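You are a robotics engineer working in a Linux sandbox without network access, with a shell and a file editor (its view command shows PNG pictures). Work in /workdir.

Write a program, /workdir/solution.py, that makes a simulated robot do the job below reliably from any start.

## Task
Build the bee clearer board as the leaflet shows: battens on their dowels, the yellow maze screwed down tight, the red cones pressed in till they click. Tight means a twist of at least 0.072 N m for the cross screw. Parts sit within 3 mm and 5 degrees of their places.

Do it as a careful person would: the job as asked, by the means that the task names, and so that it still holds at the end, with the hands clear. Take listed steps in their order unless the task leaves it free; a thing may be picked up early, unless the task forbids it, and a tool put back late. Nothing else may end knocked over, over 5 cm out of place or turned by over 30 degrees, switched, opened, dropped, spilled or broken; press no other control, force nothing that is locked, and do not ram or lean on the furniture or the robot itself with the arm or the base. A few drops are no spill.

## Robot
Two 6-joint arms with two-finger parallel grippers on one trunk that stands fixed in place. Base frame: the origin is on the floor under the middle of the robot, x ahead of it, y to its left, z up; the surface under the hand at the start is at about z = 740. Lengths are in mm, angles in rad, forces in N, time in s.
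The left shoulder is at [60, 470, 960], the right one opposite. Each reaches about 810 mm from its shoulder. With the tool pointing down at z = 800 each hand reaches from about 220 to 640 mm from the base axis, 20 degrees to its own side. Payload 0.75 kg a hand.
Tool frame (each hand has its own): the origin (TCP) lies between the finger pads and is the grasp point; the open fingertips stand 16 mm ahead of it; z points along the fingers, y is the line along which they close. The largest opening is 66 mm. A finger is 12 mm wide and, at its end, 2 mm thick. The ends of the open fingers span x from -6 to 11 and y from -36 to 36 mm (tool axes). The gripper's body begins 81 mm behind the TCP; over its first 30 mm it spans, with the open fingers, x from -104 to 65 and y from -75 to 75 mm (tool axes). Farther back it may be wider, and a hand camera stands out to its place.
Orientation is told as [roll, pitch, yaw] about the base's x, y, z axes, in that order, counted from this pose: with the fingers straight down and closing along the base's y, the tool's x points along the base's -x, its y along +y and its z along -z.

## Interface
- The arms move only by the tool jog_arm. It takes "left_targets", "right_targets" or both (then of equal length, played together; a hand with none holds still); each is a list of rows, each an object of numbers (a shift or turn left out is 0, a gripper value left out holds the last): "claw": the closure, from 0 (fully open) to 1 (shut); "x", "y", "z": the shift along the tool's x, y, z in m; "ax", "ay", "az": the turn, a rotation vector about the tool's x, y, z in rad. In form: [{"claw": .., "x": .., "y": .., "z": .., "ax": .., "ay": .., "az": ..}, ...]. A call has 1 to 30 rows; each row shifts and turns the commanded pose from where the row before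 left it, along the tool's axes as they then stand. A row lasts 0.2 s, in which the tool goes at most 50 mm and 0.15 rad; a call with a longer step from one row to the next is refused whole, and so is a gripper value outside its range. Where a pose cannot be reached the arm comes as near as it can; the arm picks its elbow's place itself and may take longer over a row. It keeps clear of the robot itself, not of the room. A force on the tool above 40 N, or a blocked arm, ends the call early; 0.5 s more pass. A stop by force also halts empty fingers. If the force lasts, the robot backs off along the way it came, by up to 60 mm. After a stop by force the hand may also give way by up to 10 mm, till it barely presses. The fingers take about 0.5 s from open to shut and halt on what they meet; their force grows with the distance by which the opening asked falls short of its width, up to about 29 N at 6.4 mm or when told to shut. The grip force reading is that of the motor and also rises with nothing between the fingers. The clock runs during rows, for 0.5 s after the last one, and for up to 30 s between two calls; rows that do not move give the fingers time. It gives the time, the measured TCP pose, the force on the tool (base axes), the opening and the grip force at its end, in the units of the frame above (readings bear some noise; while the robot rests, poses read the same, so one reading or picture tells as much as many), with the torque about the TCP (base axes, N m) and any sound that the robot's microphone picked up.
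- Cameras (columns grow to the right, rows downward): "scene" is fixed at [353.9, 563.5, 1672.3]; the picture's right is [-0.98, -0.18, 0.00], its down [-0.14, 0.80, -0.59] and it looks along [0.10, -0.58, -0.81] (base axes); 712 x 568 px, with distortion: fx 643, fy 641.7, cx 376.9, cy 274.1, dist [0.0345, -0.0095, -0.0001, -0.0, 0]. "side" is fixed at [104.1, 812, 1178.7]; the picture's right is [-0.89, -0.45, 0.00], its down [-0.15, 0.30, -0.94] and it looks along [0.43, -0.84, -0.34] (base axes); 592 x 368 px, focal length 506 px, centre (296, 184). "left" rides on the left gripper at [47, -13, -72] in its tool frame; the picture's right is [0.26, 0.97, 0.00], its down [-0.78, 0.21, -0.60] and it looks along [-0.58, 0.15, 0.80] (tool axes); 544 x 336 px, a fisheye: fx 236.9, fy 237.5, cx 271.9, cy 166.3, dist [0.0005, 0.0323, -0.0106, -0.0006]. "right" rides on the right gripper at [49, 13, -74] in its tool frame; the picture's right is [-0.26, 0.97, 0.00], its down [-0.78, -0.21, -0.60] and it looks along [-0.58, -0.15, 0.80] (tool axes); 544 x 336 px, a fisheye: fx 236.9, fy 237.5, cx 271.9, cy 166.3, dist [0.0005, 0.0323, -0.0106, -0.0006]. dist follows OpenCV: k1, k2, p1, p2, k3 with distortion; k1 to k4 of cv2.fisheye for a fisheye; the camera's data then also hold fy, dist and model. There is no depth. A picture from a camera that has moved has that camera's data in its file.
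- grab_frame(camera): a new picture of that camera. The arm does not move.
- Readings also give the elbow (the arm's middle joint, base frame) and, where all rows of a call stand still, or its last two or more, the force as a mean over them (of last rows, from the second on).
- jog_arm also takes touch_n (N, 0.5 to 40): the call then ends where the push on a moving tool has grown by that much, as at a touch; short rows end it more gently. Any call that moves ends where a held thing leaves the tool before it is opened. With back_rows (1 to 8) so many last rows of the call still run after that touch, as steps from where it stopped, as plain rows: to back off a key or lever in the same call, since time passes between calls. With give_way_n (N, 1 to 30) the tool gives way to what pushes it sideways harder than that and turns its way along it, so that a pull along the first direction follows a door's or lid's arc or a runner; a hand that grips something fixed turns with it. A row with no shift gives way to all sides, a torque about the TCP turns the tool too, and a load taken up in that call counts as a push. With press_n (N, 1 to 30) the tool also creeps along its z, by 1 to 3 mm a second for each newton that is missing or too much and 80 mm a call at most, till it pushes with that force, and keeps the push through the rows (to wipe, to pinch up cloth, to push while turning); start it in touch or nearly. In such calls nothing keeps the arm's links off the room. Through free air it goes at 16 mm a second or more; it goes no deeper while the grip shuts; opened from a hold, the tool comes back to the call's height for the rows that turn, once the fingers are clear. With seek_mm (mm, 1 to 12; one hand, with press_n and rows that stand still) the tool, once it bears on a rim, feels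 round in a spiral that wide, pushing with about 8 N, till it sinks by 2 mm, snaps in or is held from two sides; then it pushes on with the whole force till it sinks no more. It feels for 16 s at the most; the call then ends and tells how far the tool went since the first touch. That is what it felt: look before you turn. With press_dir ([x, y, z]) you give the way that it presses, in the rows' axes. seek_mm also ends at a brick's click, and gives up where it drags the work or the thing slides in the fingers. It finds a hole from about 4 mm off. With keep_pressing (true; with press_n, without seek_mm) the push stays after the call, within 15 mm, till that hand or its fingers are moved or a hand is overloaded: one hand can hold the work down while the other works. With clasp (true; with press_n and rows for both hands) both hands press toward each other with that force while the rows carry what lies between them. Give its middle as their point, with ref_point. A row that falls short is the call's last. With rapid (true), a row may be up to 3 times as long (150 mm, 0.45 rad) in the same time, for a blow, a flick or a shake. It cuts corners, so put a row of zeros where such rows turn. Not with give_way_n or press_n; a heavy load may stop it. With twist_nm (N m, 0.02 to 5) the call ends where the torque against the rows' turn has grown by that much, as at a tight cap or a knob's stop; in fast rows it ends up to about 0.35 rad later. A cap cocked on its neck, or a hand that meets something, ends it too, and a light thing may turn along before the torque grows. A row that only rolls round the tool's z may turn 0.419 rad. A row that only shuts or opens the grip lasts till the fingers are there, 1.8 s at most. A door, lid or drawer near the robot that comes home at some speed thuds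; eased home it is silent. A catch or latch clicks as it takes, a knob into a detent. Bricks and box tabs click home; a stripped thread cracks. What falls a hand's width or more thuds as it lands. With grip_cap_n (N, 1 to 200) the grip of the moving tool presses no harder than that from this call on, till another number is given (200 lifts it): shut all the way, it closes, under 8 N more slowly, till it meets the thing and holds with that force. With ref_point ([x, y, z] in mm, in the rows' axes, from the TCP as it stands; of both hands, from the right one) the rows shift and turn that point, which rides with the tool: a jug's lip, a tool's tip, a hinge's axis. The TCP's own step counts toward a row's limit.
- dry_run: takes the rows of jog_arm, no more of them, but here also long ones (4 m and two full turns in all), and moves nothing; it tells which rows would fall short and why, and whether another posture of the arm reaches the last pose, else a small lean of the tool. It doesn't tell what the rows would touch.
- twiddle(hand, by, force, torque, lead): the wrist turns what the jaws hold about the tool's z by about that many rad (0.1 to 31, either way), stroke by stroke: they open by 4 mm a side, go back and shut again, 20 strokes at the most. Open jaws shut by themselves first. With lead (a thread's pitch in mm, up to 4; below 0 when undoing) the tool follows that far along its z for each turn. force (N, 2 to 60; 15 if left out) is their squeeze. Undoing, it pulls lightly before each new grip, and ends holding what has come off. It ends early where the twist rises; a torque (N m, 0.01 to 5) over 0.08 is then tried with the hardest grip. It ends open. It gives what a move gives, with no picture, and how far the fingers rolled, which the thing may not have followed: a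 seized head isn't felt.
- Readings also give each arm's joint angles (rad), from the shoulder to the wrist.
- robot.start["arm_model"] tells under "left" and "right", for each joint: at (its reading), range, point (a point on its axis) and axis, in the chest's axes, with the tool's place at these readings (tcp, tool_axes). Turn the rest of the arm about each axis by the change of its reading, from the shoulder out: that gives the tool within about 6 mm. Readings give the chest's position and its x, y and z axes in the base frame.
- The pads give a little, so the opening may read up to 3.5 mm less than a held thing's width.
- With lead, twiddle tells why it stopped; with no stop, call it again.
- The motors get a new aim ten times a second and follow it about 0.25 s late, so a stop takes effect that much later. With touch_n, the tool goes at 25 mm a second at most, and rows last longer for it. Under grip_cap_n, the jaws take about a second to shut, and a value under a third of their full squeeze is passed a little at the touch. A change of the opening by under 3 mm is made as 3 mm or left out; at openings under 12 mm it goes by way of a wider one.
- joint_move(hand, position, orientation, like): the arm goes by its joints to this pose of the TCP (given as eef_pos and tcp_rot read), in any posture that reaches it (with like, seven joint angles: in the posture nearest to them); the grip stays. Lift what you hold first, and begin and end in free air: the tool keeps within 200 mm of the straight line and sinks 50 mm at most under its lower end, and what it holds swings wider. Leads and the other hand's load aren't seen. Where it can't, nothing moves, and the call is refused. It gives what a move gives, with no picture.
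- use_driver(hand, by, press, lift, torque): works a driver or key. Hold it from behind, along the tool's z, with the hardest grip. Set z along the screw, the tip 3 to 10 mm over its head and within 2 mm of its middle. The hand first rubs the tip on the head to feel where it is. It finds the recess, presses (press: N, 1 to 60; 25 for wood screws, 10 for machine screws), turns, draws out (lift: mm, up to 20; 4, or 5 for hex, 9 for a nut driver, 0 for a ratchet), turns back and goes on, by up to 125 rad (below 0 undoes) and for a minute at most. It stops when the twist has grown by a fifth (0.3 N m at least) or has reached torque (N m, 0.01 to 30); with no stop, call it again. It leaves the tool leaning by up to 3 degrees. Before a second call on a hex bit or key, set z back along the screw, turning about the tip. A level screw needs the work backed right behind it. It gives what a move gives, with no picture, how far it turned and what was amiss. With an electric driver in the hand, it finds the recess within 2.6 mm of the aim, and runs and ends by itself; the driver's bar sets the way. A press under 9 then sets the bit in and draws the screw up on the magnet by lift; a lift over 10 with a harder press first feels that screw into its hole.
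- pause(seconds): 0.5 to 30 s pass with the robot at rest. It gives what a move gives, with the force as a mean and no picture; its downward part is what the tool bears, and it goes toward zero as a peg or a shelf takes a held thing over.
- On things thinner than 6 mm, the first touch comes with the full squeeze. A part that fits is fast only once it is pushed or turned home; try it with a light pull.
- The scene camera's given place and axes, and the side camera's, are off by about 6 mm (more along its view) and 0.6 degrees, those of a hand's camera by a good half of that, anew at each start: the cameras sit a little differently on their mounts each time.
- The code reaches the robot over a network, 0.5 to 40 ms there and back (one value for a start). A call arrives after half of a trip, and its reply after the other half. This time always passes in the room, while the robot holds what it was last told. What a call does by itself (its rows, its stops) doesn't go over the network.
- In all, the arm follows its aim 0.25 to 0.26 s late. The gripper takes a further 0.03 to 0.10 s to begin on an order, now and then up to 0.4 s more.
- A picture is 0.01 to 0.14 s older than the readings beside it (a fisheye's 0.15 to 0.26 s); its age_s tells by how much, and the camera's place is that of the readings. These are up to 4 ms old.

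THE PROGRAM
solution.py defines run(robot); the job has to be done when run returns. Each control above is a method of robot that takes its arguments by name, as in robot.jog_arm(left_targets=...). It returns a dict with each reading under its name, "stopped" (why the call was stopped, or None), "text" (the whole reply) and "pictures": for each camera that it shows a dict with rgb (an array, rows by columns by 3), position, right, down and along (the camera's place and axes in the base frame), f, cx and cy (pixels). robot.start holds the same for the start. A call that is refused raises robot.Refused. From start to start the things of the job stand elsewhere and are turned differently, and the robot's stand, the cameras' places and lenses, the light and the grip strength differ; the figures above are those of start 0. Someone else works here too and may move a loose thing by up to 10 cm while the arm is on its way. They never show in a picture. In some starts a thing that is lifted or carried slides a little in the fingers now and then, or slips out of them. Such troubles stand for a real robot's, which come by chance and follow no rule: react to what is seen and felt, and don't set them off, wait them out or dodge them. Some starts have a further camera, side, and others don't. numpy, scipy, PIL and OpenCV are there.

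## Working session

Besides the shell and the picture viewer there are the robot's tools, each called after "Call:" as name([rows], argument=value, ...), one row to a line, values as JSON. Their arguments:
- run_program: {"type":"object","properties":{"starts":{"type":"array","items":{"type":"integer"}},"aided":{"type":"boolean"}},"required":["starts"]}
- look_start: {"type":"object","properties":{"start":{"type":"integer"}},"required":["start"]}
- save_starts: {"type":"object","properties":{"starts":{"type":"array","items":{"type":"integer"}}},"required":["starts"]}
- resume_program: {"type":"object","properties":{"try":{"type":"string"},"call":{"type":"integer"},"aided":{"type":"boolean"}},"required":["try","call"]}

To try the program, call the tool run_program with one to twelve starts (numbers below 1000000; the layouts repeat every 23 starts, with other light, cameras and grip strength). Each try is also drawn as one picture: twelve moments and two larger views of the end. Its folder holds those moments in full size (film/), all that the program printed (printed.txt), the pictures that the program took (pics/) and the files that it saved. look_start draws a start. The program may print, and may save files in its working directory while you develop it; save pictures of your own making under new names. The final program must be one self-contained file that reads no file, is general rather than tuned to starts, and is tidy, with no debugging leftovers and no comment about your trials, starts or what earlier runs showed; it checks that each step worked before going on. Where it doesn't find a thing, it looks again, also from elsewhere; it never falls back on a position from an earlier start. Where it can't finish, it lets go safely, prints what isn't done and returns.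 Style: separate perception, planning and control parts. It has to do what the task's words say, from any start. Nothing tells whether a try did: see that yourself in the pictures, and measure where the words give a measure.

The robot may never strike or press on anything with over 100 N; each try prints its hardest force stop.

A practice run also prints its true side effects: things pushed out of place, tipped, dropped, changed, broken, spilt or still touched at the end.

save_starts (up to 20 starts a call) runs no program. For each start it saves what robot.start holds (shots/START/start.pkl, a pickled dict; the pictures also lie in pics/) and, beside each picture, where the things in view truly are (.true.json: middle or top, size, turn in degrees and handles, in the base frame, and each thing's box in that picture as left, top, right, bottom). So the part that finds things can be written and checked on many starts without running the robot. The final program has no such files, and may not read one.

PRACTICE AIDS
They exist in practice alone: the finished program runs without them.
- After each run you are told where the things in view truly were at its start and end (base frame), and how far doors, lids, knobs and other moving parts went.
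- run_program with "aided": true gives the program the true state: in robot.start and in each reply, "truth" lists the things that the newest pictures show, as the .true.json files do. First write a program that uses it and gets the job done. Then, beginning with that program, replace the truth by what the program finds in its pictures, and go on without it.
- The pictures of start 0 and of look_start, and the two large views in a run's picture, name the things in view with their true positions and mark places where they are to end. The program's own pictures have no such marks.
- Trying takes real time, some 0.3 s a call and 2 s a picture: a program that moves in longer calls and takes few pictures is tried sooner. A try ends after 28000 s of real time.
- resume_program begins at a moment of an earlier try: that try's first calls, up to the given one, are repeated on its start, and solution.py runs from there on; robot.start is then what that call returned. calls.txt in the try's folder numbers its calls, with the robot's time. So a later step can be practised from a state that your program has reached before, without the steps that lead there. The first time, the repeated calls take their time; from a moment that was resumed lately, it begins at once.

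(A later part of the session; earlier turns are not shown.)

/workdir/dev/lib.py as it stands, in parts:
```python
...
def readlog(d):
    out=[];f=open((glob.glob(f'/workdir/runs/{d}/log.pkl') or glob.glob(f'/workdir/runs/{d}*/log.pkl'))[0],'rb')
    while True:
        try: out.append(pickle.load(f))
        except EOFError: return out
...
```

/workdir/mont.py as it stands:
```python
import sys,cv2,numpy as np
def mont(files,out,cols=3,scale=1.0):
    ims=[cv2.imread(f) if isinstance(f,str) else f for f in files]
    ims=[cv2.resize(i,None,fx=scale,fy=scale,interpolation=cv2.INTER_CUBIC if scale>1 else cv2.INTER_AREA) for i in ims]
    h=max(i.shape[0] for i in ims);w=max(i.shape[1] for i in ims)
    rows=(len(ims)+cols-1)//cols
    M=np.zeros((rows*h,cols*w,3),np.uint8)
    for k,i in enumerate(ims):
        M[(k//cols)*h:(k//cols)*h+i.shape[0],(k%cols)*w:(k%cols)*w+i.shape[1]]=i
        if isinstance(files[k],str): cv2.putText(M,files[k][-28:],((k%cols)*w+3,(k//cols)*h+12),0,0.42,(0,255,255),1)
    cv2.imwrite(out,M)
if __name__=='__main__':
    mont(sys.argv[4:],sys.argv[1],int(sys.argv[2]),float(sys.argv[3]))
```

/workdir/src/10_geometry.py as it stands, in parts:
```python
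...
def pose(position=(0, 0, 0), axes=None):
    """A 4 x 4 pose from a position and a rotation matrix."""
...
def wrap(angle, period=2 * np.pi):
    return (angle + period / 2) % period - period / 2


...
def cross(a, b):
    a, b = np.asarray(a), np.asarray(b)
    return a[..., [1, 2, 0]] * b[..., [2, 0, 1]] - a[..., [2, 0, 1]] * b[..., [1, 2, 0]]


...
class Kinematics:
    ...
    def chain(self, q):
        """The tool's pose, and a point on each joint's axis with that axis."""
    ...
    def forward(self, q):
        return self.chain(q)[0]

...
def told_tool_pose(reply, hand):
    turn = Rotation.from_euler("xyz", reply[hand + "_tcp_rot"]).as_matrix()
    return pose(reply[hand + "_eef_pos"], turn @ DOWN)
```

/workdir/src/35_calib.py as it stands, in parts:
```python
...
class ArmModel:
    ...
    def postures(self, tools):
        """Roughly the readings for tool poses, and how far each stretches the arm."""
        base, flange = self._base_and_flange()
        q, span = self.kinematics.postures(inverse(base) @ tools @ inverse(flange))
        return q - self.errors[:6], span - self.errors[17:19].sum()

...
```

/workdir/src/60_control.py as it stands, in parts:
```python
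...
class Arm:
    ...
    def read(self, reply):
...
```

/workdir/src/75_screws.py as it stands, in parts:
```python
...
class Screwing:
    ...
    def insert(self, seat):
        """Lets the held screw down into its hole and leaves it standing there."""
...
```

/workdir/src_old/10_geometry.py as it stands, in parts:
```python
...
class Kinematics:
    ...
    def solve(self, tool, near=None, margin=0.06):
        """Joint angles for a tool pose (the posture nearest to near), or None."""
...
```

```bash
cd /workdir && cat src/50_plan*
```

```text
# ======================================================================================
# Planning: free room and reach
# ======================================================================================

def box_points(low, high, step):
    """Points on a box's faces."""
    axes = [np.linspace(a, b, int(np.ceil((b - a) / step)) + 1) for a, b in zip(low, high)]
    points = np.stack(np.meshgrid(*axes), -1).reshape(-1, 3)
    return points[(np.isclose(points, low) | np.isclose(points, high)).any(1)]


@functools.cache
def outline_points(shape):
    return np.concatenate([box_points(low, high, 12) for low, high in shape.blocks])


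@functools.cache
def hand_points(opening):
    """Points on the hand in the tool's axes, and the room that each of them wants to spare."""
    fingers = np.concatenate(Fingers(opening).hulls(12)[:2] + Fingers(opening).hulls(2)[2:])
    body = np.concatenate([box_points((-104, -75, -111), (65, 75, -81), 18),
                           box_points((36, -34, -100), (66, 34, -64), 15),
                           box_points((-45, -45, -240), (45, 45, -111), 45)])
    return np.concatenate([fingers, body]), np.r_[np.zeros(len(fingers)), np.full(len(body), 6.0)]


class Room:
    """The table top and all that stands on it or next to it."""

    WALL_GAP = 20.0

    def __init__(self):
        self.things = []
        self.front, self.right = 0.0, -1000.0       # the table's edges
        self.trunk = Part(Lump((-400, -700, 0), (188, 700, 838)), pose())

    def of(self, shape):
        return [thing for thing in self.things if thing.shape is shape]

    @staticmethod
    def distances(points, things):
        """How far each point is from the nearest of the things, up to 60; below 0 inside one."""
        gaps = np.full(len(points), 60.0)
        for thing in things:
            local, blocks = apply(inverse(thing.frame), points), thing.shape.blocks
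            near = np.all((local > blocks[:, 0].min(0) - 60) & (local < blocks[:, 1].max(0) + 60), 1)
            if near.any():
                beyond = np.maximum(blocks[:, None, 0] - local[near], local[near] - blocks[:, None, 1])
                distances = norm(np.maximum(beyond, 0)) + np.minimum(beyond.max(-1), 0)
                gaps[near] = np.minimum(gaps[near], distances.min(0))
        return gaps

    def gaps(self, points, ignore=()):
        """How far each point is from the nearest thing or the wall, the table aside."""
        things = [thing for thing in self.things + [self.trunk] if thing not in ignore]
        return np.minimum(self.distances(points, things), points[:, 1] - (self.right - self.WALL_GAP))

    def hand_gap(self, tool, opening, ignore=()):
        points, spare = hand_points(round(opening))
        points = apply(tool, points)
        return (np.minimum(self.gaps(points, ignore), points[:, 2] - TABLE) - spare).min()

    def crowding(self, tool, opening, ignore):
        """The cost of the hand's nearness to things; a light brush is allowed."""
        gap = self.hand_gap(tool, opening, ignore)
        if gap < -3:
            return np.inf
        beside = self.hand_gap(raised(tool, 4), opening, ignore) if gap < 6 else gap
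        return max(2.5 - gap, 0) ** 2 / 2 + max(6 - beside, 0) ** 2 / 12

    def on_table(self, points, margin):
        return np.all(points[..., :2] > (self.front + margin, self.right + margin), -1)


class FreeRoom:
    """How much room there is for a part round each point of the table and of the board's top."""

    CELL = 6.0
    MARKS = np.array([(x, y, 14) for x, y in Board.CONE_HOLES + [(0, 0)]]
                     + [(x, y, 3) for x, y, _ in BOARD.dowels + BOARD.pegs])

    def __init__(self, room, board, part, reserved=()):
        self.corner = np.array([room.front, room.right])
        axes = [np.arange(low, high, self.CELL) for low, high in zip(self.corner, (720, 560))]
        self.points = np.stack(np.meshgrid(*axes, [TABLE], indexing="ij"), -1)[:, :, 0].copy()
        points = self.points.reshape(-1, 3)
        local = apply(inverse(board.frame), points)[:, :2]
        beyond = np.abs(local) - Board.HALF
        outside = norm(np.maximum(beyond, 0)) + np.minimum(beyond.max(1), 0)
        points[outside < 0, 2] += Board.THICK
        others = [thing for thing in room.things if thing not in (part, board)] + list(reserved)
        self.gaps = np.min([np.abs(outside), room.distances(points + 3 * EZ, others),
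                            (points[:, :2] - self.corner - (15, 45)).min(1),
                            (norm(local[:, None] - self.MARKS[:, :2]) - self.MARKS[:, 2]).min(1)],
                           0).reshape(self.points.shape[:2])

    def spots(self, radius):
        return self.points[::3, ::3][self.gaps[::3, ::3] > radius]

    def beds(self, shape):
        """Poses in which a part could lie with room for the fingers round it."""
        if shape is CONE:
            return np.array([lying_cone(spot, heading) for spot in self.spots(38) for heading in circle(12)])
        length, width, _ = shape.blocks[:, 1].max(0)
        spots, beds = self.spots(width + 14), []
        for yaw in circle(24):
            middle_line = spots[:, None] + np.linspace(-1, 1, 13)[:, None] * (length - width / 2) * rot_z(yaw)[:, 0]
            cells = np.moveaxis((middle_line[..., :2] - self.corner) / self.CELL, -1, 0)
            gaps = ndimage.map_coordinates(self.gaps, cells, order=1).min(1)
            beds += [pose(spot, rot_z(yaw)) for spot in spots[gaps > 24]]
        return np.array(beds)


def strain(arm, tools):
    """How ill tool poses suit an arm; infinite for those out of its reach."""
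    q, span = arm.model.postures(tools)
    swivel, bend, roll = np.abs(q[..., 3]), q[..., 4], np.abs(q[..., 5])
    excess = np.stack([(span - 553) / 20, (290 - span) / 30, (q[..., 1] - 1.07) / 0.05, (0.6 - bend) / 0.17,
                       (bend - 1.7) / 0.17, (swivel - 0.4) / 0.8, (roll - 2.2) / 0.28], -1)
    return np.where(excess.max(-1) > 2.15, np.inf, np.square(np.maximum(excess, 0)).sum(-1))


def looking_at(arm, point, distance, turn=0.0, slant=0.0):
    """An easy tool pose from which the hand's camera sees the point, at least so much aslant, or None."""
    outward, sight = rot_z(heading_of(point - arm.shoulder)), unit(np.array([-0.45, 0, 0.9]))
    axes = np.array([outward @ rot_y(-lean) @ rot_z(turn) @ DOWN for lean in deg(np.arange(-20, 50, 5))])
    tools = np.array([pose(point - own @ ((48, 0, -74) + distance * sight), own) for own in axes])
    costs = strain(arm, tools) + 4 * (1 + tools[:, 2, 2])
    costs[(tools[:, 2, 3] < TABLE + 70) | (axes[:, 2] @ sight < -np.cos(slant))] = np.inf
    return tools[costs.argmin()] if np.isfinite(costs.min()) else None


def route(arm, goal, room, load):
    """Joint angles that lead to the goal, with the shoulder lifted on the way as far as is needed."""
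    ignore = [] if load is None else [load]

    def gap(q):
        tool = arm.model.tool(q)
        hand = room.hand_gap(tool, arm.opening, ignore)
        if load is None:
            return hand
        points = apply(tool @ load.local, outline_points(load.shape))
        return min(hand, room.gaps(points, ignore).min(), points[:, 2].min() - TABLE)

    steps = 3 + int(np.abs(goal - arm.q) @ (600, 600, 500, 200, 200, 150) / 35)
    wanted = min(15, gap(arm.q) - 2, gap(goal) - 2) if steps < 6 else 15
    best = (-np.inf, None)
    for lift in (0, 0.03, 0.06, 0.1, 0.15, 0.22, 0.3):
        ends = np.array([arm.q, goal]) - lift * np.eye(6)[1]
        least = min(map(gap, np.linspace(*ends, steps)))
        best = max(best, (least - 20 * lift, lift))
        if least >= wanted:
            break
    return [goal] if best[1] == 0 else [*(np.array([arm.q, goal]) - best[1] * np.eye(6)[1]), goal]


# ======================================================================================
# Planning: grips and moves
# ======================================================================================

Grip = collections.namedtuple("Grip", "tool opening cost")        # the tool in the part's axes
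Move = collections.namedtuple("Move", "cost arm grip target")


def fingertips_at(point, axes):
    """The tool pose at which the fingertips' lowest corner is level with the point."""
    corner = 5.5 * abs(axes[2, 0]) * EZ
    return pose(point + corner - axes @ (Fingers.PAD_MIDDLE, 0, Fingers.TIP), axes)


def batten_grips(batten, insets=(44,)):
    """Grips across a batten, with the camera over the nearer end."""
    return [Grip(fingertips_at(rot_z(turn) @ (inset - batten.half, 0, 3.5), tool_axes(turn, deg(lean))),
                 opening, ((lean - 10) / 18) ** 2 + abs(inset - insets[0]) / 40 + (32 - opening) / 6)
            for turn in (0, np.pi) for lean in range(-30, 51, 10) for inset in insets
            for opening in (32, 26)]


def maze_grips():
    return [Grip(fingertips_at(np.array([x, 0, 2.5]), tool_axes(turn, deg(lean))), 65,
                 (lean / 18) ** 2 + abs(x) / 20)
            for turn in (0, np.pi) for lean in range(-30, 41, 10) for x in (0, -10, 10)]


def screw_grips():
    return [Grip(fingertips_at(-0.8 * EZ, tool_axes(turn, deg(lean))), 20, (lean / 18) ** 2)
            for turn in circle(24) for lean in range(0, 46, 4)]


def standing_cone_grips():
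    """Grips from above that bring the fingertips down on the flange."""
    return [Grip(fingertips_at((Cone.FLANGE + 1.0) * EZ, tool_axes(turn, deg(lean))), 44, (lean / 8) ** 2)
            for turn in circle(24) for lean in range(0, 21, 4)]


def lying_cone_grip(turn, lean, roll=0.0, cost=0.0):
    """A grip on the band. With turn pi the camera is on the tip's side."""
    axes = rot_z(roll) @ rot_y(-Cone.LYING_TILT) @ tool_axes(turn, lean)
    return Grip(pose(10.5 * EZ - axes @ Fingers.PAD, axes), 46, cost)


def carrying_cone_grips():
    return [lying_cone_grip(turn, deg(lean), deg(roll), (lean / 25) ** 2 + (roll / 12) ** 2)
            for turn in (0, np.pi) for lean in range(-40, 51, 10) for roll in range(-30, 31, 10)]


def righting_cone_grips():
    """Grips from the tip's side, so that the cone can be swung upright."""
    return [lying_cone_grip(np.pi, deg(50)), lying_cone_grip(0, deg(-40), cost=1.0)]


def teetering_cone(point, heading, tilt):
    """A cone on its collar's rim, from where it falls upright."""
    axes = rot_z(heading) @ rot_y(tilt)
    return pose(point + Cone.COLLAR * axes[:, 2] + 12.4 * np.sin(tilt) * EZ, axes)


def at_rest(shape, frame):
    """The pose that a part comes to rest in; a teetering cone falls upright."""
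    if shape is not CONE or is_lying(frame):
        return frame
    rim = apply(frame, -Cone.COLLAR * EZ)
    return pose(rim + (Cone.COLLAR - 12.4 * np.sin(tilt_of(frame))) * EZ)


def grips_for(shape, frame):
    if shape is CONE:
        return carrying_cone_grips() if is_lying(frame) else standing_cone_grips()
    return batten_grips(SHORT, (98, 72, 44)) if shape is SHORT else maze_grips() if shape is MAZE else screw_grips()


def grip_strains(arm, frames, grips):
    """For each pose of a part and each grip, how ill it suits the arm."""
    tools = np.array([grip.tool for grip in grips])
    return strain(arm, np.array(frames)[:, None] @ tools) + [grip.cost for grip in grips]


def upright_strain(arms, points):
    """How ill it suits the better arm to reach the points from straight above."""
    return np.min([strain(arm, np.array([fingertips_at(point, tool_axes(heading_of(point - arm.shoulder)))
                                         for point in points])) for arm in arms], 0)


class Planner:
    """Chooses grips, resting places and the board's working place."""

    EASY = 7.0

    def __init__(self, arms, room, board):
        self.arms, self.room, self.board = arms, room, board

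    def move(self, part, grips, targets, extra=0.0, start=None, accept=None, arms=None):
        """The easiest way for an arm to take the part to one of the targets, or None.

        Extra adds a cost to each target; accept may turn a target down; start replaces the part's pose.
        """
        arms, targets = arms or self.arms, np.array(targets)
        start = part.frame if start is None else start
        if not len(targets):
            return None
        costs = np.full((len(arms), len(grips), len(targets)), np.inf)
        for a, arm in enumerate(arms):
            taking = grip_strains(arm, [start], grips)[0]
            for g in np.argsort(taking)[:min(np.isfinite(taking).sum(), 60)]:
                taking[g] += self.room.crowding(start @ grips[g].tool, grips[g].opening, [part])
                if np.isfinite(taking[g]):
                    costs[a, g] = taking[g] + strain(arm, targets @ grips[g].tool) + extra
        best, accepted, weighed = Move(np.inf, None, None, None), {}, 0
        for a, g, t in zip(*np.unravel_index(np.argsort(costs, axis=None), costs.shape)):
            if costs[a, g, t] >= best.cost - 0.2 or weighed > 400 or len(accepted) > 60:
                break
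            if accepted.get(t, True):
                weighed += 1
                cost = costs[a, g, t] + self.room.crowding(targets[t] @ grips[g].tool, grips[g].opening, [part])
                if cost < best.cost and t not in accepted:
                    accepted[t] = accept is None or accept(targets[t])
                if cost < best.cost and accepted[t]:
                    best = Move(cost, arms[a], grips[g], targets[t])
        return best if best.arm is not None else None

    def two_handed(self, batten, target):
        """A grip near each end of a long batten that also suits its target, or None."""
        chosen = {}
        for arm in self.arms:
            side = np.sign(arm.shoulder[1] * batten.frame[1, 0])
            own = [grip for grip in batten_grips(LONG, (44, 70, 110)) if grip.tool[0, 3] * side > 0]
            move = self.move(batten, own, [target], arms=[arm])
            note("two", arm.hand, move and move.cost)  # DEV
            if move is None:
                return None
            chosen[arm] = move.grip
        return chosen

    def fitting(self, part, slot, start=None):
        """The move that takes a part straight to its slot, or None."""
        targets = self.board.frame @ slot.seats @ pose(Screw.STANDING * EZ * (part.shape is SCREW))
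        return self.move(part, grips_for(part.shape, pose()), targets, start=start)

    def _fitting_strain(self, slot, frames):
        """Roughly how hard it is to take a part from each of these poses to its slot."""
        grips, costs = grips_for(slot.shape, pose()), []
        for arm in self.arms:
            seating = grip_strains(arm, self.board.frame @ slot.seats, grips).min(0)
            easy = np.argsort(seating)[:16]
            costs.append((grip_strains(arm, frames, [grips[g] for g in easy]) + seating[easy]).min(1))
        return np.min(costs, 0)

    def _nearby(self, part, frames, costs, count):
        """The cheapest of the poses and their costs, the way there included."""
        costs = costs + norm(frames[:, :3, 3] - part.frame[:3, 3]) / 150
        best = np.argsort(costs)[:min(count, np.isfinite(costs).sum())]
        return frames[best], costs[best]

    def relay(self, part, slot):
        """A move to a place from which the part can be fitted, or None."""
        free = FreeRoom(self.room, self.board, part)
        beds = free.beds(part.shape) if part.shape is not CONE else np.array(
            [pose(spot + Cone.COLLAR * EZ, rot_z(yaw)) for spot in free.spots(28) for yaw in circle(6)])
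        if not len(beds):
            return None

        def can_be_fitted(bed):
            then = self.fitting(part, slot, bed)
            return then is not None and then.cost < self.EASY

        beds, costs = self._nearby(part, beds, self._fitting_strain(slot, beds), 900)
        return self.move(part, grips_for(part.shape, part.frame), beds, costs, accept=can_be_fitted)

    def righting(self, cone, slot, reserved=()):
        """The next move for a lying cone: upright, best within the slot's reach, or to where that can be done."""
        free = FreeRoom(self.room, self.board, cone, reserved)
        spots = free.spots(28)
        if not len(spots):
            return None
        standing = np.array([pose(spot + Cone.COLLAR * EZ) for spot in spots])
        onward = upright_strain(self.arms, spots)
        if slot is not None:
            onward = np.minimum(onward + 3, self._fitting_strain(slot, standing))

        def swing(start):
            extra = onward + norm(spots - start[:3, 3]) / 150
            best = np.argsort(extra)[:20]
            targets = [teetering_cone(spot, heading, deg(16)) for spot in spots[best] for heading in circle(18)]
            return self.move(cone, righting_cone_grips(), targets, np.repeat(extra[best], 18), start)

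        def can_be_righted(bed):
            then = swing(bed)
            return then is not None and then.cost < onward.min() + 6

        direct, beds = swing(cone.frame), free.beds(CONE)
        if not len(beds) or direct is not None and direct.cost < onward.min() + 7:
            return direct
        ease = np.min([grip_strains(arm, beds, righting_cone_grips()).min(1) for arm in self.arms], 0)
        beds, costs = self._nearby(cone, beds, ease, 600)
        return self.move(cone, carrying_cone_grips(), beds, costs, accept=can_be_righted) or direct

    def clearing(self, part, reserved):
        """A move that takes a part out of reserved room, or None."""
        move = self.righting(part, None, reserved) if part.shape is CONE and is_lying(part.frame) else None
        free = FreeRoom(self.room, self.board, part, reserved)
        beds = free.beds(part.shape) if is_lying(part.frame) or part.shape is not CONE else np.array(
            [pose(spot + Cone.COLLAR * EZ, rot_z(yaw)) for spot in free.spots(28) for yaw in circle(6)])
        if move is not None or not len(beds):
            return move
        return self.move(part, grips_for(part.shape, part.frame), *self._nearby(part, beds, 0.0, 900))

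    def board_way(self, place):
        """The room that the board and the fingers on it need on the way to a place."""
        twist, outline = twist_between(self.board.frame, place), Lump((-270, -115, -9), (270, 128, 40))
        return [Part(outline, nudged(self.board.frame, share * twist)) for share in np.linspace(0, 1, 7)]

    def intruders(self, way):
        """The things on the table that stand in a way."""
        def intrudes(thing):
            points = apply(thing.frame, outline_points(thing.shape))
            return self.room.distances(points, way).min() < min(self.room.distances(points, way[:1]).min() - 2, 0)

        return [thing for thing in self.room.things if self.board not in (thing, thing.carrier) and intrudes(thing)]

    def working_place(self):
        """Where the board is to lie so that the arms reach all of it."""
        places = np.array([flat_pose(x, y, TABLE + Board.THICK, np.pi / 2)
                           for x in self.room.front + np.arange(97, 200, 12) for y in np.arange(-200, 30, 12)])
        costs = norm(places[:, :3, 3] - self.board.frame[:3, 3]) / 250
        screws = [screw.frame[:3, 3] for screw in self.room.of(SCREW)]
        fetcher = min(self.arms, key=lambda arm: sum(norm(screw - arm.shoulder) for screw in screws))
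        for slot in SLOTS:
            seats = places @ slot.seats[0]
            if slot.shape is LONG:
                for arm in self.arms:
                    own = [grip for grip in batten_grips(LONG) if grip.tool[0, 3] * arm.shoulder[1] > 0]
                    costs += grip_strains(arm, seats, own).min(1)
            elif slot.shape in (SCREW, CONE):
                costs += upright_strain(self.arms, seats[:, :3, 3]) * (2 if slot.shape is SCREW else 1)
            if slot.shape is SCREW:
                costs += grip_strains(fetcher, seats, screw_grips()).min(1)
        least, best = np.inf, self.board.frame
        for index in np.argsort(costs):
            if costs[index] >= least:
                break
            inside = [thing.shape for thing in self.intruders(self.board_way(places[index]))]
            cost = costs[index] + sum(1.5 if shape in (SHORT, MAZE, CONE) else 50 for shape in inside
                                      if shape is not LONG)
            if cost < least:
                least, best = cost, places[index]
        note("place", best[:2, 3], least)  # DEV
        return best
```

```bash
cd /workdir && cat src/40_find* && cat dev/lib.py && cat dev/ed.py dev/l.sh dev/m.sh && cat solution.py
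```

```text
# ======================================================================================
# Perception: finding things on the table
# ======================================================================================

class Chart:
    """The table from above, pieced together from views; the closest view counts most."""

    LOW, HIGH = np.array([170.0, -760.0]), np.array([900.0, 640.0])

    def __init__(self, views, cell=3.0):
        self.views, self.cell = views, cell
        self.xs, self.ys = (np.arange(low, high, cell) for low, high in zip(self.LOW, self.HIGH))
        self.points = np.stack(np.meshgrid(self.xs, self.ys, [TABLE + Board.THICK], indexing="ij"), -1)[:, :, 0]
        self.colours, sharpness = [], []
        for view in views:
            sight = self.points - view.eye
            seen = ndimage.minimum_filter(view.sees(self.points), 3)
            sharpness.append(seen * -sight[..., 2] * 300 ** 2 / norm(sight) ** 3)
            self.colours.append(view.sample(view.project(self.points)))
        self.sharpness = np.array(sharpness, np.float32)
        self.seen = self.sharpness.max(0) > 0.06

    def blend(self, feature, favour=4.0):
        """A feature of each view's colours, averaged with favour for the sharper views."""
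        weights = self.sharpness ** favour
        total = sum(weight * feature(colours) for weight, colours in zip(weights, self.colours))
        return total / (weights.sum(0) + 0.03 ** favour)

    def _rise(self, tone, axis):
        def rise(colours):
            slopes = np.gradient(cv2.GaussianBlur(colours @ np.float32(tone), (0, 0), 0.7))
            return slopes[axis] / (np.hypot(*slopes) + 9)
        return cv2.GaussianBlur(self.blend(rise), (0, 0), 0.8)

    def outline_scores(self, shape):
        """For each cell, how well the shape's outline matches round it at best, and at which yaw."""
        edges = shape.edges(5000 * EZ)
        half = int(norm(edges[:, 0, :2]).max() / self.cell) + 2
        rises = [np.pad(self._rise(edges[0, 3], axis), half) for axis in (0, 1)]
        edges = edges[::1 + len(edges) // 60]
        pulls = -unit(edges[:, 2]) / len(edges)
        (rows, columns), yaws = self.seen.shape, np.arange(0, np.pi, min(2.2 / half, 0.1))
        scores = np.zeros((len(yaws), rows, columns), np.float32)
        for score, yaw in zip(scores, yaws):
            cells = np.rint(edges[:, 0] @ rot_z(yaw).T / self.cell).astype(int) + half
            for (row, column, _), pull in zip(cells, pulls @ rot_z(yaw).T):
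                for rise, weight in zip(rises, pull):
                    cv2.scaleAdd(rise[row:row + rows, column:column + columns], weight, score, score)
        return scores.max(0), yaws[scores.argmax(0)]

    def redness(self):
        feature = self.blend(lambda c: c @ np.float32([1, -2, 1]) / (c.sum(-1) + 30))
        return cv2.GaussianBlur(np.clip(feature, 0, 0.5), (0, 0), 7 / self.cell)

    def peaks(self, scores, least, count):
        """The cells of the highest peaks."""
        top = (scores == ndimage.maximum_filter(scores, int(20 / self.cell) | 1)) & (scores > least)
        return [tuple(cell) for cell in np.argwhere(top)[np.argsort(-scores[top])[:count]]]

    def unlike_table(self):
        """The share of the views in which each cell is not the bare blue-grey table."""
        def unlike(colours):
            red, green, blue = np.moveaxis(cv2.GaussianBlur(colours, (0, 0), 0.7), -1, 0) + 8
            blueness, light = np.log(blue / red), np.log(green)
            table = (blueness > 0.03) & self.seen
            usual = np.median(blueness[table]) if table.any() else 0.2
            around = cv2.medianBlur(np.uint8(40 * light), int(100 / self.cell) | 1) / 40
            return (blueness < 0.3 * usual - 0.06) | (blueness > usual + 0.3) | (light < around - 0.55)
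        return self.blend(unlike, 1.0)


def resting_height(point, board):
    """The height of what is under a point: the board or the table."""
    on_board = np.all(np.abs(apply(inverse(board.frame), point)[:2]) < Board.HALF)
    return TABLE + Board.THICK * on_board


def fit_in_views(views, shape, starts, prior, others):
    """Fits a shape in the views that show it best, one after the other. Gives its support and pose."""
    def shown(view):
        return np.linalg.det(EdgeSearch(view, shape, starts[0], others).hold() + 0.1 * np.eye(2))

    def latest(chain):
        return max(chain[::-1], key=lambda fit: fit.good(0.6, 8))

    first, *more = sorted(views, key=shown, reverse=True)[:3]
    best = (0.0, None)
    fits = [fit_shape(first, shape, start, prior, others) for start in starts]
    for fit in sorted(fits, key=lambda fit: -fit.support * fit.found)[:3]:
        chain = [fit]
        for view in more:
            known = latest(chain)
            chain.append(fit_shape(view, shape, known.frame, known.covariance + prior / 10, others))
        found = sum(fit.found for fit in chain)
        support = found / (1 + sum(fit.found / fit.support for fit in chain if fit.found))
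        if found > 10 and max(fit.weakest for fit in chain) > 0.5 and support > best[0]:
            best = (support, latest(chain).frame)
    return best


def find_board(view, shape, doubt, last):
    """The board's pose from a view whose camera is known only within doubt, or None."""
    chart = Chart([view], 5.0)
    scores, yaws = chart.outline_scores(BOARD)
    guesses = [(pose(chart.points[cell], rot_z(yaws[cell])), spread(6, 1, 0.002, 0.03))
               for cell in chart.peaks(scores, 0.1, 4)]
    for start, prior in guesses + [(last, spread(40, 1, 0.002, 0.12))] * (last is not None):
        lever = carried(view.eye, start[:3, 3])
        fit = best_fit(view, shape, [start] * 4, prior + lever @ doubt @ lever.T)
        note("find board", view, fit, start)  # DEV
        if fit.good(0.55, 60) and fit.weakest > 0.35:
            sight = fit.frame[:3, 3] - view.eye
            middle = view.eye + sight * (TABLE + Board.THICK - view.eye[2]) / sight[2]
            return pose(middle, rot_z(yaw_of(fit.frame) % np.pi))
    return None


def find_parts(chart, shape, count, room, board):
    """The poses of up to so many things of a shape that the room does not know of yet."""
    if shape is CONE:
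        scores, least, prior = chart.redness(), 0.15, spread(6, 0.7, 0.03, 0.25)
    else:
        (scores, yaws), least = chart.outline_scores(shape), 0.35
        prior = spread(3, 0.7, 0.003, 3 / shape.blocks[..., 0].max())
    known = [thing for thing in room.things if thing is not board and not isinstance(thing.shape, Lump)]
    scores *= room.on_table(chart.points, -20)
    scores[scores > least] *= room.distances(chart.points[scores > least] + 4 * EZ, known) > 5
    found = []
    for cell in chart.peaks(scores, least, 4 * count + 12):
        point = chart.points[cell] * (1, 1, 0)
        point[2] = resting_height(point, board)
        others = known + [Part(shape, frame) for frame in found]
        if len(found) == count or room.distances(point[None] + 5 * EZ, others)[0] < 3:
            continue
        if shape is CONE:
            starts = [lying_cone(point - 6 * rot_z(heading)[:, 0], heading) for heading in circle(12)]
            starts.append(pose(point + Cone.COLLAR * EZ))
        else:
            starts = [pose(point, rot_z(yaws[cell]))]
        askew = spread(0, 4, 0.05, 0) * (point[2] > TABLE)
        support, frame = fit_in_views(chart.views, shape, starts, prior + askew, others + [board])
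        note("find", shape.name, float(scores[cell]), point[:2], float(support))  # DEV
        if support > 0.66:
            found.append(squared_up(shape, frame))
    return found


def find_table_edges(chart):
    """The x of the table's front edge and the y of its right edge."""
    table = (chart.unlike_table < 0.5) & chart.seen
    front = chart.xs[np.argmax(table.sum(1) > 250 / chart.cell)]
    right = chart.ys[np.argmax(table.sum(0) > 200 / chart.cell)]
    return front, right


def find_lumps(chart, room):
    """Boxes round whatever else stands on the table; the large and the far ones count as tall."""
    strange = (chart.unlike_table > 0.7) & room.on_table(chart.points, 12)
    strange[strange] = room.distances(chart.points[strange], room.things) > 9
    labels, count = ndimage.label(ndimage.binary_opening(ndimage.binary_closing(strange), iterations=2))
    light, redness, lumps = chart.blend(lambda c: np.log(c[..., 1] + 8)), chart.redness(), []
    for label in range(1, count + 1):
        blob = labels == label
        points = chart.points[blob][:, :2]
        middle, sizes, angle = cv2.minAreaRect(np.float32(points))
        half = np.array(sizes) / 2 + chart.cell
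        far = points[:, 0].max() > Chart.HIGH[0] - 20
        dark = light[blob].mean() < np.median(light[ndimage.binary_dilation(blob, iterations=10)]) - 0.08
        if far or half.min() > 45 or (dark and redness[blob].mean() < 0.1):
            height = 270 if far or half.max() > 150 else 36
            lumps.append(Part(Lump((*-half, 0), (*half, height)), flat_pose(*middle, TABLE, deg(angle))))
    return lumps
import glob,sys,pickle,time,os
sys.path.insert(0,'/workdir');sys.path.insert(0,'/workdir/dev')
for _f in sorted(glob.glob('/workdir/src/*.py')): exec(compile(open(_f).read(),_f,'exec'),globals())
np.set_printoptions(precision=2,suppress=True,linewidth=170)
from mont import mont
class Rec:
    """records all calls to log.pkl (appended)"""
    def __init__(s,robot):
        s.r=robot;s.start=robot.start;s.Refused=robot.Refused;s.f=open('log.pkl','wb');s.n=0;s.last=None
        pickle.dump(('start',{},robot.start),s.f)
    def __getattr__(s,name):
        def f(**k):
            s.n+=1;s.last=name
            r=getattr(s.r,name)(**k);pickle.dump((name,k,r),s.f);s.f.flush();return r
        return f
    def note(s,name,**k): pickle.dump(('note:'+name,k,None),s.f);s.f.flush()
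def readlog(d):
    out=[];f=open((glob.glob(f'/workdir/runs/{d}/log.pkl') or glob.glob(f'/workdir/runs/{d}*/log.pkl'))[0],'rb')
    while True:
        try: out.append(pickle.load(f))
        except EOFError: return out
def start(s): return pickle.load(open(f'/workdir/shots/{s}/start.pkl','rb'))
def draw(view,fits=(),scale=1):
    im=np.clip(view.rgb,0,255).astype(np.uint8)[:,:,::-1].copy();im[view.usable==0]=im[view.usable==0]//2+(40,0,40)
    im=cv2.resize(im,None,fx=scale,fy=scale,interpolation=cv2.INTER_CUBIC)
    for f in fits:
        if not hasattr(f,'search'): continue
        for u,ok in zip(f.search.pixels,f.on_edge): cv2.circle(im,tuple(np.rint((u+0.5)*scale-0.5).astype(int)),1,(0,200,0) if ok else (255,0,255),-1)
    return im
def logpics(run):
    L=readlog(run);out=[];last=None
    for n,k,r in L:
        if r is not None and r.get('time_s') is not None: last=r
        if n=='grab_frame': out.append((k['camera'],r['pictures'][k['camera']],last))
    return L[0][2],out
STATE={'k':0}
def note(label,*a):
    x=STATE.get('x');n=(x.robot.n+x.calls0) if x else 0
    if a and isinstance(a[0],View):
        view,fit=a[0],(a[1] if len(a)>1 else None);os.makedirs('v',exist_ok=True);STATE['k']+=1;k=STATE['k']
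        cv2.imwrite(f'v/{k:03d}{label[:6].replace(" ","")}.jpg',draw(view,[fit] if fit else []),[1,93])
        a=(f'#{k}',)+(('%.2f %d w%.2f'%(fit.support,fit.found,fit.weakest),twist_between(a[2],fit.frame)*[1,1,1,1e3,1e3,1e3]) if fit else ())
    if label=='stock':
        os.makedirs('v',exist_ok=True);STATE['k']+=1;cv2.imwrite(f"v/{STATE['k']:03d}stock.jpg",draw_room(*a));a=(f"#{STATE['k']}",a[1].front,a[1].right,[(t.shape.name[:5],t.frame[:2,3]) for t in a[1].things])
    def f(v):
        if isinstance(v,np.ndarray): return '('+' '.join('%.1f'%u for u in v.ravel())+')'
        if isinstance(v,(list,tuple)): return ' '.join(map(f,v))
        return '%.2f'%v if isinstance(v,float) else str(v)
    with open('log.txt','a') as o: print(f'[{n}]',label,f(a),file=o)
SHARED=dict(BOARD=BOARD,MAZE=MAZE,CONE=CONE,SCREW=SCREW,BLOCK=BLOCK,LONG=LONG,SHORT=SHORT)
def dump(o,path):
    class P(pickle.Pickler):
        def persistent_id(s,v): return next((k for k,u in SHARED.items() if u is v),None)
    with open(path,'wb') as f: P(f).dump(o)
def undump(path):
    class U(pickle.Unpickler):
        def persistent_load(s,k): return SHARED[k]
    return U(open(path,'rb')).load()

def draw_room(ch,room,im=None):
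    im=np.dstack([ch.blend(lambda c:c[...,k]) for k in (2,1,0)]).clip(0,255).astype(np.uint8)[::-1,::-1].copy()
    P=lambda p:np.rint(np.c_[(ch.HIGH[1]-p[:,1]),(ch.HIGH[0]-p[:,0])]/ch.cell-1).astype(np.int32)
    for t in room.things:
        lo,hi=t.shape.blocks[:,0].min(0),t.shape.blocks[:,1].max(0)
        cv2.polylines(im,[cv2.convexHull(P(apply(t.frame,box_points(lo,hi,1000))))],True,(0,0,255) if hi[2]>100 else (255,0,255) if isinstance(t.shape,Lump) else (0,255,0))
    cv2.polylines(im,[P(np.array([[900,room.right],[room.front,room.right],[room.front,640]]))],False,(255,255,0))
    return im
def keyof(r): return '%.2f_%s'%(r['time_s'],'_'.join('%.3f'%v for v in r['left_joint angles']+r['right_joint angles']))
class Stop(BaseException): pass
def checkpoint(job):
    x=STATE.get('x')
    if x is None: return
    n=x.robot.n+x.calls0;os.makedirs('ck',exist_ok=True)
    if x.robot.n and x.robot.last!='jog_arm': job.rig.call('pause',seconds=0.5);n+=1
    r=job.rig.robot;job.rig.robot=None;dump((job,n),f'ck/{n}.ck');job.rig.robot=r
    if x.robot.n: open('/workdir/runs/index.txt','a').write(f'{keyof(job.rig.reply)} {os.getcwd()}/ck/{n}.ck\n')
    note('CK','t=%.0f cpu=%.0f wall=%.0f'%(job.rig.reply['time_s'],time.process_time(),time.time()-x.t0))
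    if x.stop(job): raise Stop
def resumed(robot):
    paths=[l.split()[1] for l in open('/workdir/runs/index.txt') if l.split()[0]==keyof(robot.start)]
    return undump(paths[0])
def main(robot,stop=lambda job:False,hook=None):
    import types,traceback
    cv2.setNumThreads(1)
    rec=Rec(robot);x=STATE['x']=types.SimpleNamespace(robot=rec,calls0=0,stop=stop,t0=time.time())
    if robot.start['time_s']>0: job,x.calls0=resumed(robot);job.rig.robot=rec
    else: job=Job(rec)
    try:
        if hook is None or not hook(job): job.run()
    except Stop: print('stopped')
    except Exception: note('CRASH',traceback.format_exc());print('CRASH',traceback.format_exc()[-300:])
    note('END','t=%.0f cpu=%.0f wall=%.0f'%(job.rig.reply['time_s'],time.process_time(),time.time()-x.t0))
def trace_move(arm,before,path,heading,free):
    with open('moves.pkl','ab') as f: pickle.dump((arm.hand,before,np.array(path),heading,arm.aim,arm.q,arm.lag,free),f)
"""ed(file, old, new): exact, unique replacement in src"""
import glob
def ed(n,old,new):
    p=glob.glob(f'/workdir/src/{n}*.py')[0];s=open(p).read()
    assert s.count(old)==1,(p,s.count(old),old[:70])
    open(p,'w').write(s.replace(old,new))
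def between(n,a,b,new):
    """replace from the start of a up to (not including) b"""
    p=glob.glob(f'/workdir/src/{n}*.py')[0];s=open(p).read()
    assert s.count(a)==1,(p,s.count(a),a);i=s.index(a);j=len(s) if b is None else s.index(b,i+1)
    open(p,'w').write(s[:i]+new+s[j:])
#!/bin/bash
# l.sh run from to [exclude regex]
awk -v a=$2 -v b=$3 '{n=substr($1,2)+0; if(n>=a&&n<=b) print}' /workdir/runs/$1/log.txt | grep -Ev "^\[[0-9]*\] (travel|find |two|stock${4:+|$4})" | cut -c1-170
#!/bin/bash
# m.sh run cols scale k1 k2 ... : montage of noted pictures
r=$1;c=$2;s=$3;shift 3;f=""
for k in "$@"; do f="$f $(ls /workdir/runs/$r*/v/$(printf %03d $k)*.jpg | head -1)"; done
python /workdir/mont.py /workdir/v/a.png $c $s $f
import sys
sys.path.insert(0,'/workdir/dev')
import lib
def run(robot): lib.main(robot,stop=lambda job:job.mishaps>1)
```

```bash
cd /workdir && cat > dev/build.py <<'EOF'
"""src/*.py -> one self-contained file"""
import glob,re,sys
out=sys.argv[1] if len(sys.argv)>1 else '/workdir/final.py'
parts=[''.join(l for l in open(f) if not l.rstrip().endswith('# DEV')).strip('\n') for f in sorted(glob.glob('/workdir/src/*.py'))]
text='\n\n\n'.join(parts)+'\n'
text=re.sub(r'\n{4,}','\n\n\n',text)
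text=re.sub(r'\n\n\n( +\S)',r'\n\n\1',text)
compile(text,out,'exec')
assert not re.search(r'\b(note|checkpoint|trace_move)\(',text)
open(out,'w').write(text);print(out,text.count('\n'),'lines; longest',max(map(len,text.splitlines())))
EOF
python dev/build.py; cat dev/j3.py; python - <<'EOF'
import sys;sys.path.insert(0,'dev')
from lib import *
L=readlog('038_start0')
import collections
print(collections.Counter(n for n,k,r in L))
print([(i,r['stopped']) for i,(n,k,r) in enumerate(L) if r and r.get('stopped')])
print(L[20][2]['text'][:1500] if L[20][0]=='jog_arm' else L[21][2]['text'][:1500])
EOF
```

```text
/workdir/final.py 2502 lines; longest 131
from j2 import *
ims=[]
for r,h in (('038_start0','right'),('038_start3','left')):
    m=[x for x in moves(r) if x[0]==h];im=np.full((6*110,700,3),255,np.uint8)
    for j in range(6):
        for v in (-20,0,20): cv2.line(im,(0,55+110*j-int(v*1.7)),(700,55+110*j-int(v*1.7)),(200,200,200) if v else (120,120,120))
        for i,x in enumerate(m):
            X=int(i*700/len(m));d=x[5][j]-x[1][j];big=np.abs(x[5]-x[1]).max()>0.05
            Y=lambda v:int(55+110*j-np.clip(v*1700,-54,54))
            if x[7] and abs(d)>0.002: cv2.circle(im,(X,Y(x[4][j]-x[5][j])),2,(0,0,255) if x[3][j]>0 else (255,0,0) if x[3][j]<0 else (0,0,0),-1 if big else 1)
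            im[Y(x[6][j]),X:X+2]=(0,160,0)
    ims.append(im)
mont(ims,'v/a.png',2)
Counter({'jog_arm': 723, 'grab_frame': 128, 'pause': 6, 'start': 1})
[(332, 'stopped in row 11 (right hand): the torque grew by the amount asked; the commanded pose is now the measured one'), (484, 'stopped in row 6 (right hand): the torque grew by the amount asked; the commanded pose is now the measured one')]
time_s: 27.6
left_eef_pos: [367.4, 279.3, 918.5]
left_tcp_rot: [-0.01, 0.014, -0.539]
left_force: [3.2, -2.8, 0.4]
left_ft_torque: [0.04, 0.0, 0.03]
left_gripper_width: 66.0
left_gripper_force: 0.1
left_joint angles: [0.55, 0.122, 0.0, 1.906, 0.01, 1.129, 0.005]
left_elbow: [140.9, 420.1, 1250.9]
right_eef_pos: [369.0, -423.0, 961.2]
right_tcp_rot: [0.004, 0.0, 0.0]
right_force: [1.0, 1.0, -0.6]
right_ft_torque: [-0.01, 0.01, -0.01]
right_gripper_width: 66.0
right_gripper_force: 0.1
right_joint angles: [0.148, -0.094, 0.0, 2.018, 0.003, 1.218, 0.147]
right_elbow: [91.0, -464.8, 1263.9]
left joints allow a turn about the tool's z of: [2.967, -2.967]
chest position: [-0.0, -0.0, 960.0]
chest axes: [[1.0, 0.0, 0.0], [0.0, 1.0, 0.0], [0.0, 0.0, 1.0]]
```

```bash
cd /workdir && cat dev/j2.py | head -20; cat > dev/j4.py <<'EOF'
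import sys;sys.path.insert(0,'/workdir/dev')
from lib import *
from scipy.optimize import least_squares
def track(run,h):
    """per jog call: integrated commanded pose, q before, q after, joint-space direction of the last travel"""
    L=readlog(run);st=L[0][2];arm=Arm(h,st);K=arm.kinematics;T=told_tool_pose(st,h);seg=0;out=[];q=arm.q
    for i,(n,k,r) in enumerate(L):
        if n!='jog_arm': continue
        arm.read(r);rows=k.get(h+'_targets')
        if rows:
            Ts=[T]
            for w in rows: Ts.append(Ts[-1]@pose([1000*w.get(a,0) for a in 'xyz'],rot([w.get(a,0) for a in ('ax','ay','az')])))
            T=Ts[-1]
            if r['stopped']: T=told_tool_pose(r,h);seg+=1
            else: out.append(dict(i=i,T=T,q0=q,q=arm.q,seg=seg,Ts=np.array(Ts),f=arm.force,t=r['time_s']))
        q=arm.q
    return K,out
def grav(K,q):
    a=np.sin(q[1]+0.197);b=np.sin(q[1]+q[2]);T,p,d=K.chain(q);z=T[:3,2]
    hand=np.array([cross(z,-EZ)@d[j] for j in range(6)])
    return a,b,hand
if __name__=='__main__':
  for run,h in (('038_start0','right'),('038_start0','left'),('038_start3','left'),('038_start3','right'),('038_start4','left')):
    K,o=track(run,h)
    for seg in sorted({x['seg'] for x in o}):
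        s=[x for x in o if x['seg']==seg and np.abs(x['q']-x['q0']).max()>0.03 and K.forward(x['q'])[2,3]>775]
        if len(s)<15: continue
        T=np.array([x['T'] for x in s]);q=np.array([x['q'] for x in s]);T0=T[0]
        qs=[K.postures(x['Ts'])[0] for x in s]
        def lastdir(p):
            d=np.zeros(6)
            for j in range(6):
                for v in p[::-1,j]:
                    if abs(v-p[-1,j])>0.03: d[j]=np.sign(p[-1,j]-v);break
                # reversal at the end makes it unknown
                if d[j] and (d[j]*(p[-1,j]-p[:,j])).min()<-0.002 and (d[j]*(p[-1,j]-p[-6:,j])).min()<-0.002: d[j]=0
            return d
        d=np.array([lastdir(p) for p in qs]);G=[grav(K,v) for v in q]
        def res(D,show=False):
            qc=K.postures(pose((400,0,850))@pose(D[:3],rot(D[3:]/1e3))@pose((-400,0,-850))@T)[0];e=wrap(qc-q)*1e3;r=[]
            for j in range(6):
                m=d[:,j]!=0
                A=np.c_[np.ones(len(s)),d[:,j]]
                if j==1: A=np.c_[A,[g[0] for g in G],[g[1] for g in G]]
                if j==2: A=np.c_[A,[g[1] for g in G]]
                if j in(1,2,3,4): A=np.c_[A,[g[2][j] for g in G]]
                c=np.linalg.solve(A[m].T@A[m]+0.02*np.eye(A.shape[1]),A[m].T@e[m,j]);r.append(e[m,j]-A[m]@c)
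                if show: print('   j',j,m.sum(),c.round(1),'rms %.1f'%r[-1].std())
            return np.r_[np.concatenate(r),D*0.05]
        f=least_squares(res,np.zeros(6),loss='soft_l1',f_scale=3)
        print(run,h,'seg',seg,len(s),'D',f.x.round(1),'rms0 %.1f -> %.1f'%(res(np.zeros(6)).std(),f.fun.std()))
        if seg==0 and len(s)>50: res(f.x,True)
EOF
python dev/j4.py
```

```text
from lib import *
def moves(r):
    f=open(f'/workdir/runs/{r}/moves.pkl','rb');o=[]
    while True:
        try:o.append(pickle.load(f))
        except EOFError:return o
if __name__=='__main__':
  np.set_printoptions(precision=1)
  for r in ('038_start0','038_start3','038_start4','038_start21'):
    M=moves(r)
    for h in HANDS:
        m=[x for x in M if x[0]==h and x[7]];print(r,h,len(m),end=' ')
        P=[];S=[];B=[]
        for j in range(6):
            d=np.array([[x[3][j],x[4][j]-x[5][j],x[5][j]-x[1][j],*x[5]] for x in m]);d=d[np.abs(d[:,2])>0.003]
            q=d[:,3:];A=np.c_[np.sign(d[:,0]),np.ones(len(d)),np.sin(q[:,1]+0.2),np.sin(q[:,1]+q[:,2]),np.sin(q[:,1]+q[:,2]+q[:,4])]
            c=np.linalg.lstsq(A,d[:,1],rcond=None)[0];P.append(c[0]*1e3);S.append((d[:,1]-A@c).std()*1e3);B.append((d[:,1]-A[:,0]*c[0]).mean()*1e3)
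        print('play',np.array(P),'sd',np.array(S),'bias',np.array(B))
  M=moves('038_start0');m=[x for x in M if x[0]=='right']
  k=[i for i,x in enumerate(m) if np.abs(x[2][-1]-x[1]).max()<0.02 and x[7]][20:50]
038_start0 right seg 0 85 D [  1.9   1.8  10.    8.8 -13.6   0.9] rms0 4.5 -> 4.0
   j 0 36 [-0.7  6. ] rms 2.5
   j 1 64 [-14.9  12.1 -13.8   1.7  11.8] rms 3.4
   j 2 37 [  5.4   5.3 -11.9 -11.9] rms 4.4
   j 3 18 [2.8 2.  4.4] rms 2.5
   j 4 55 [ 3.3  0.9 -2.8] rms 4.5
   j 5 57 [-2.   6.2] rms 5.1
038_start0 right seg 1 41 D [ 31.2  -7.2  22.6  15.6 -77.4  18. ] rms0 4.3 -> 4.1
038_start0 right seg 2 75 D [  4.6  -0.7   8.2  13.7 -17.1   1.7] rms0 6.9 -> 4.1
038_start0 left seg 0 90 D [  1.8  -2.8  14.5 -26.7 -11.6  -0. ] rms0 7.0 -> 5.4
   j 0 54 [4.4 5.5] rms 2.7
   j 1 87 [  6.8  13.8 -23.5 -14.  -16.4] rms 5.0
   j 2 56 [-10.    7.7   4.1  13.9] rms 8.7
   j 3 30 [-2.1  0.8 -7.2] rms 2.8
   j 4 75 [ -2.6   0.1 -19.7] rms 5.9
   j 5 61 [2.5 5.8] rms 4.4
038_start3 left seg 0 70 D [  2.7  -5.5  15.6 -19.4 -21.   -0.4] rms0 5.4 -> 4.0
   j 0 35 [-3.4  4.5] rms 2.9
   j 1 58 [ -7.5  13.2 -23.2  -1.3  -4.2] rms 3.4
   j 2 37 [  8.3   6.8 -21.2  -7.6] rms 4.7
   j 3 29 [  5.7   0.4 -11.6] rms 4.1
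   j 4 48 [ 0.7  0.7 -4.1] rms 3.6
   j 5 51 [-2.5  5.3] rms 5.0
038_start3 left seg 1 15 D [ -5.   -2.   -3.4 -17.1  -9.2   3.7] rms0 6.3 -> 3.4
038_start3 right seg 0 92 D [  2.7   2.3   8.9  11.4 -16.4   0.9] rms0 4.5 -> 3.7
   j 0 45 [-0.4  5.1] rms 2.3
   j 1 72 [  2.3  12.  -19.1 -15.9   3.1] rms 3.0
   j 2 48 [ -4.3   5.4   5.9 -14.1] rms 3.6
   j 3 20 [ -3.4   1.7 -10.6] rms 2.9
   j 4 57 [-6.7  1.   8. ] rms 3.3
   j 5 61 [1.8 6.5] rms 5.6
038_start3 right seg 1 20 D [ 12.7 -13.9  -7.6 -19.9 -19.5  11.6] rms0 4.1 -> 3.6
038_start4 left seg 0 54 D [  0.9  -3.9  14.5 -24.7  -6.7   1. ] rms0 5.6 -> 3.6
   j 0 34 [0.  5.4] rms 3.3
   j 1 51 [ -9.5  13.8 -21.6  -0.7  -6.9] rms 3.1
   j 2 32 [-6.4  9.3 -0.9 19.9] rms 3.7
   j 3 20 [-1.8  1.9 -8.3] rms 3.7
   j 4 46 [  1.9   2.4 -17.1] rms 3.5
   j 5 38 [-1.1  6. ] rms 4.3
```

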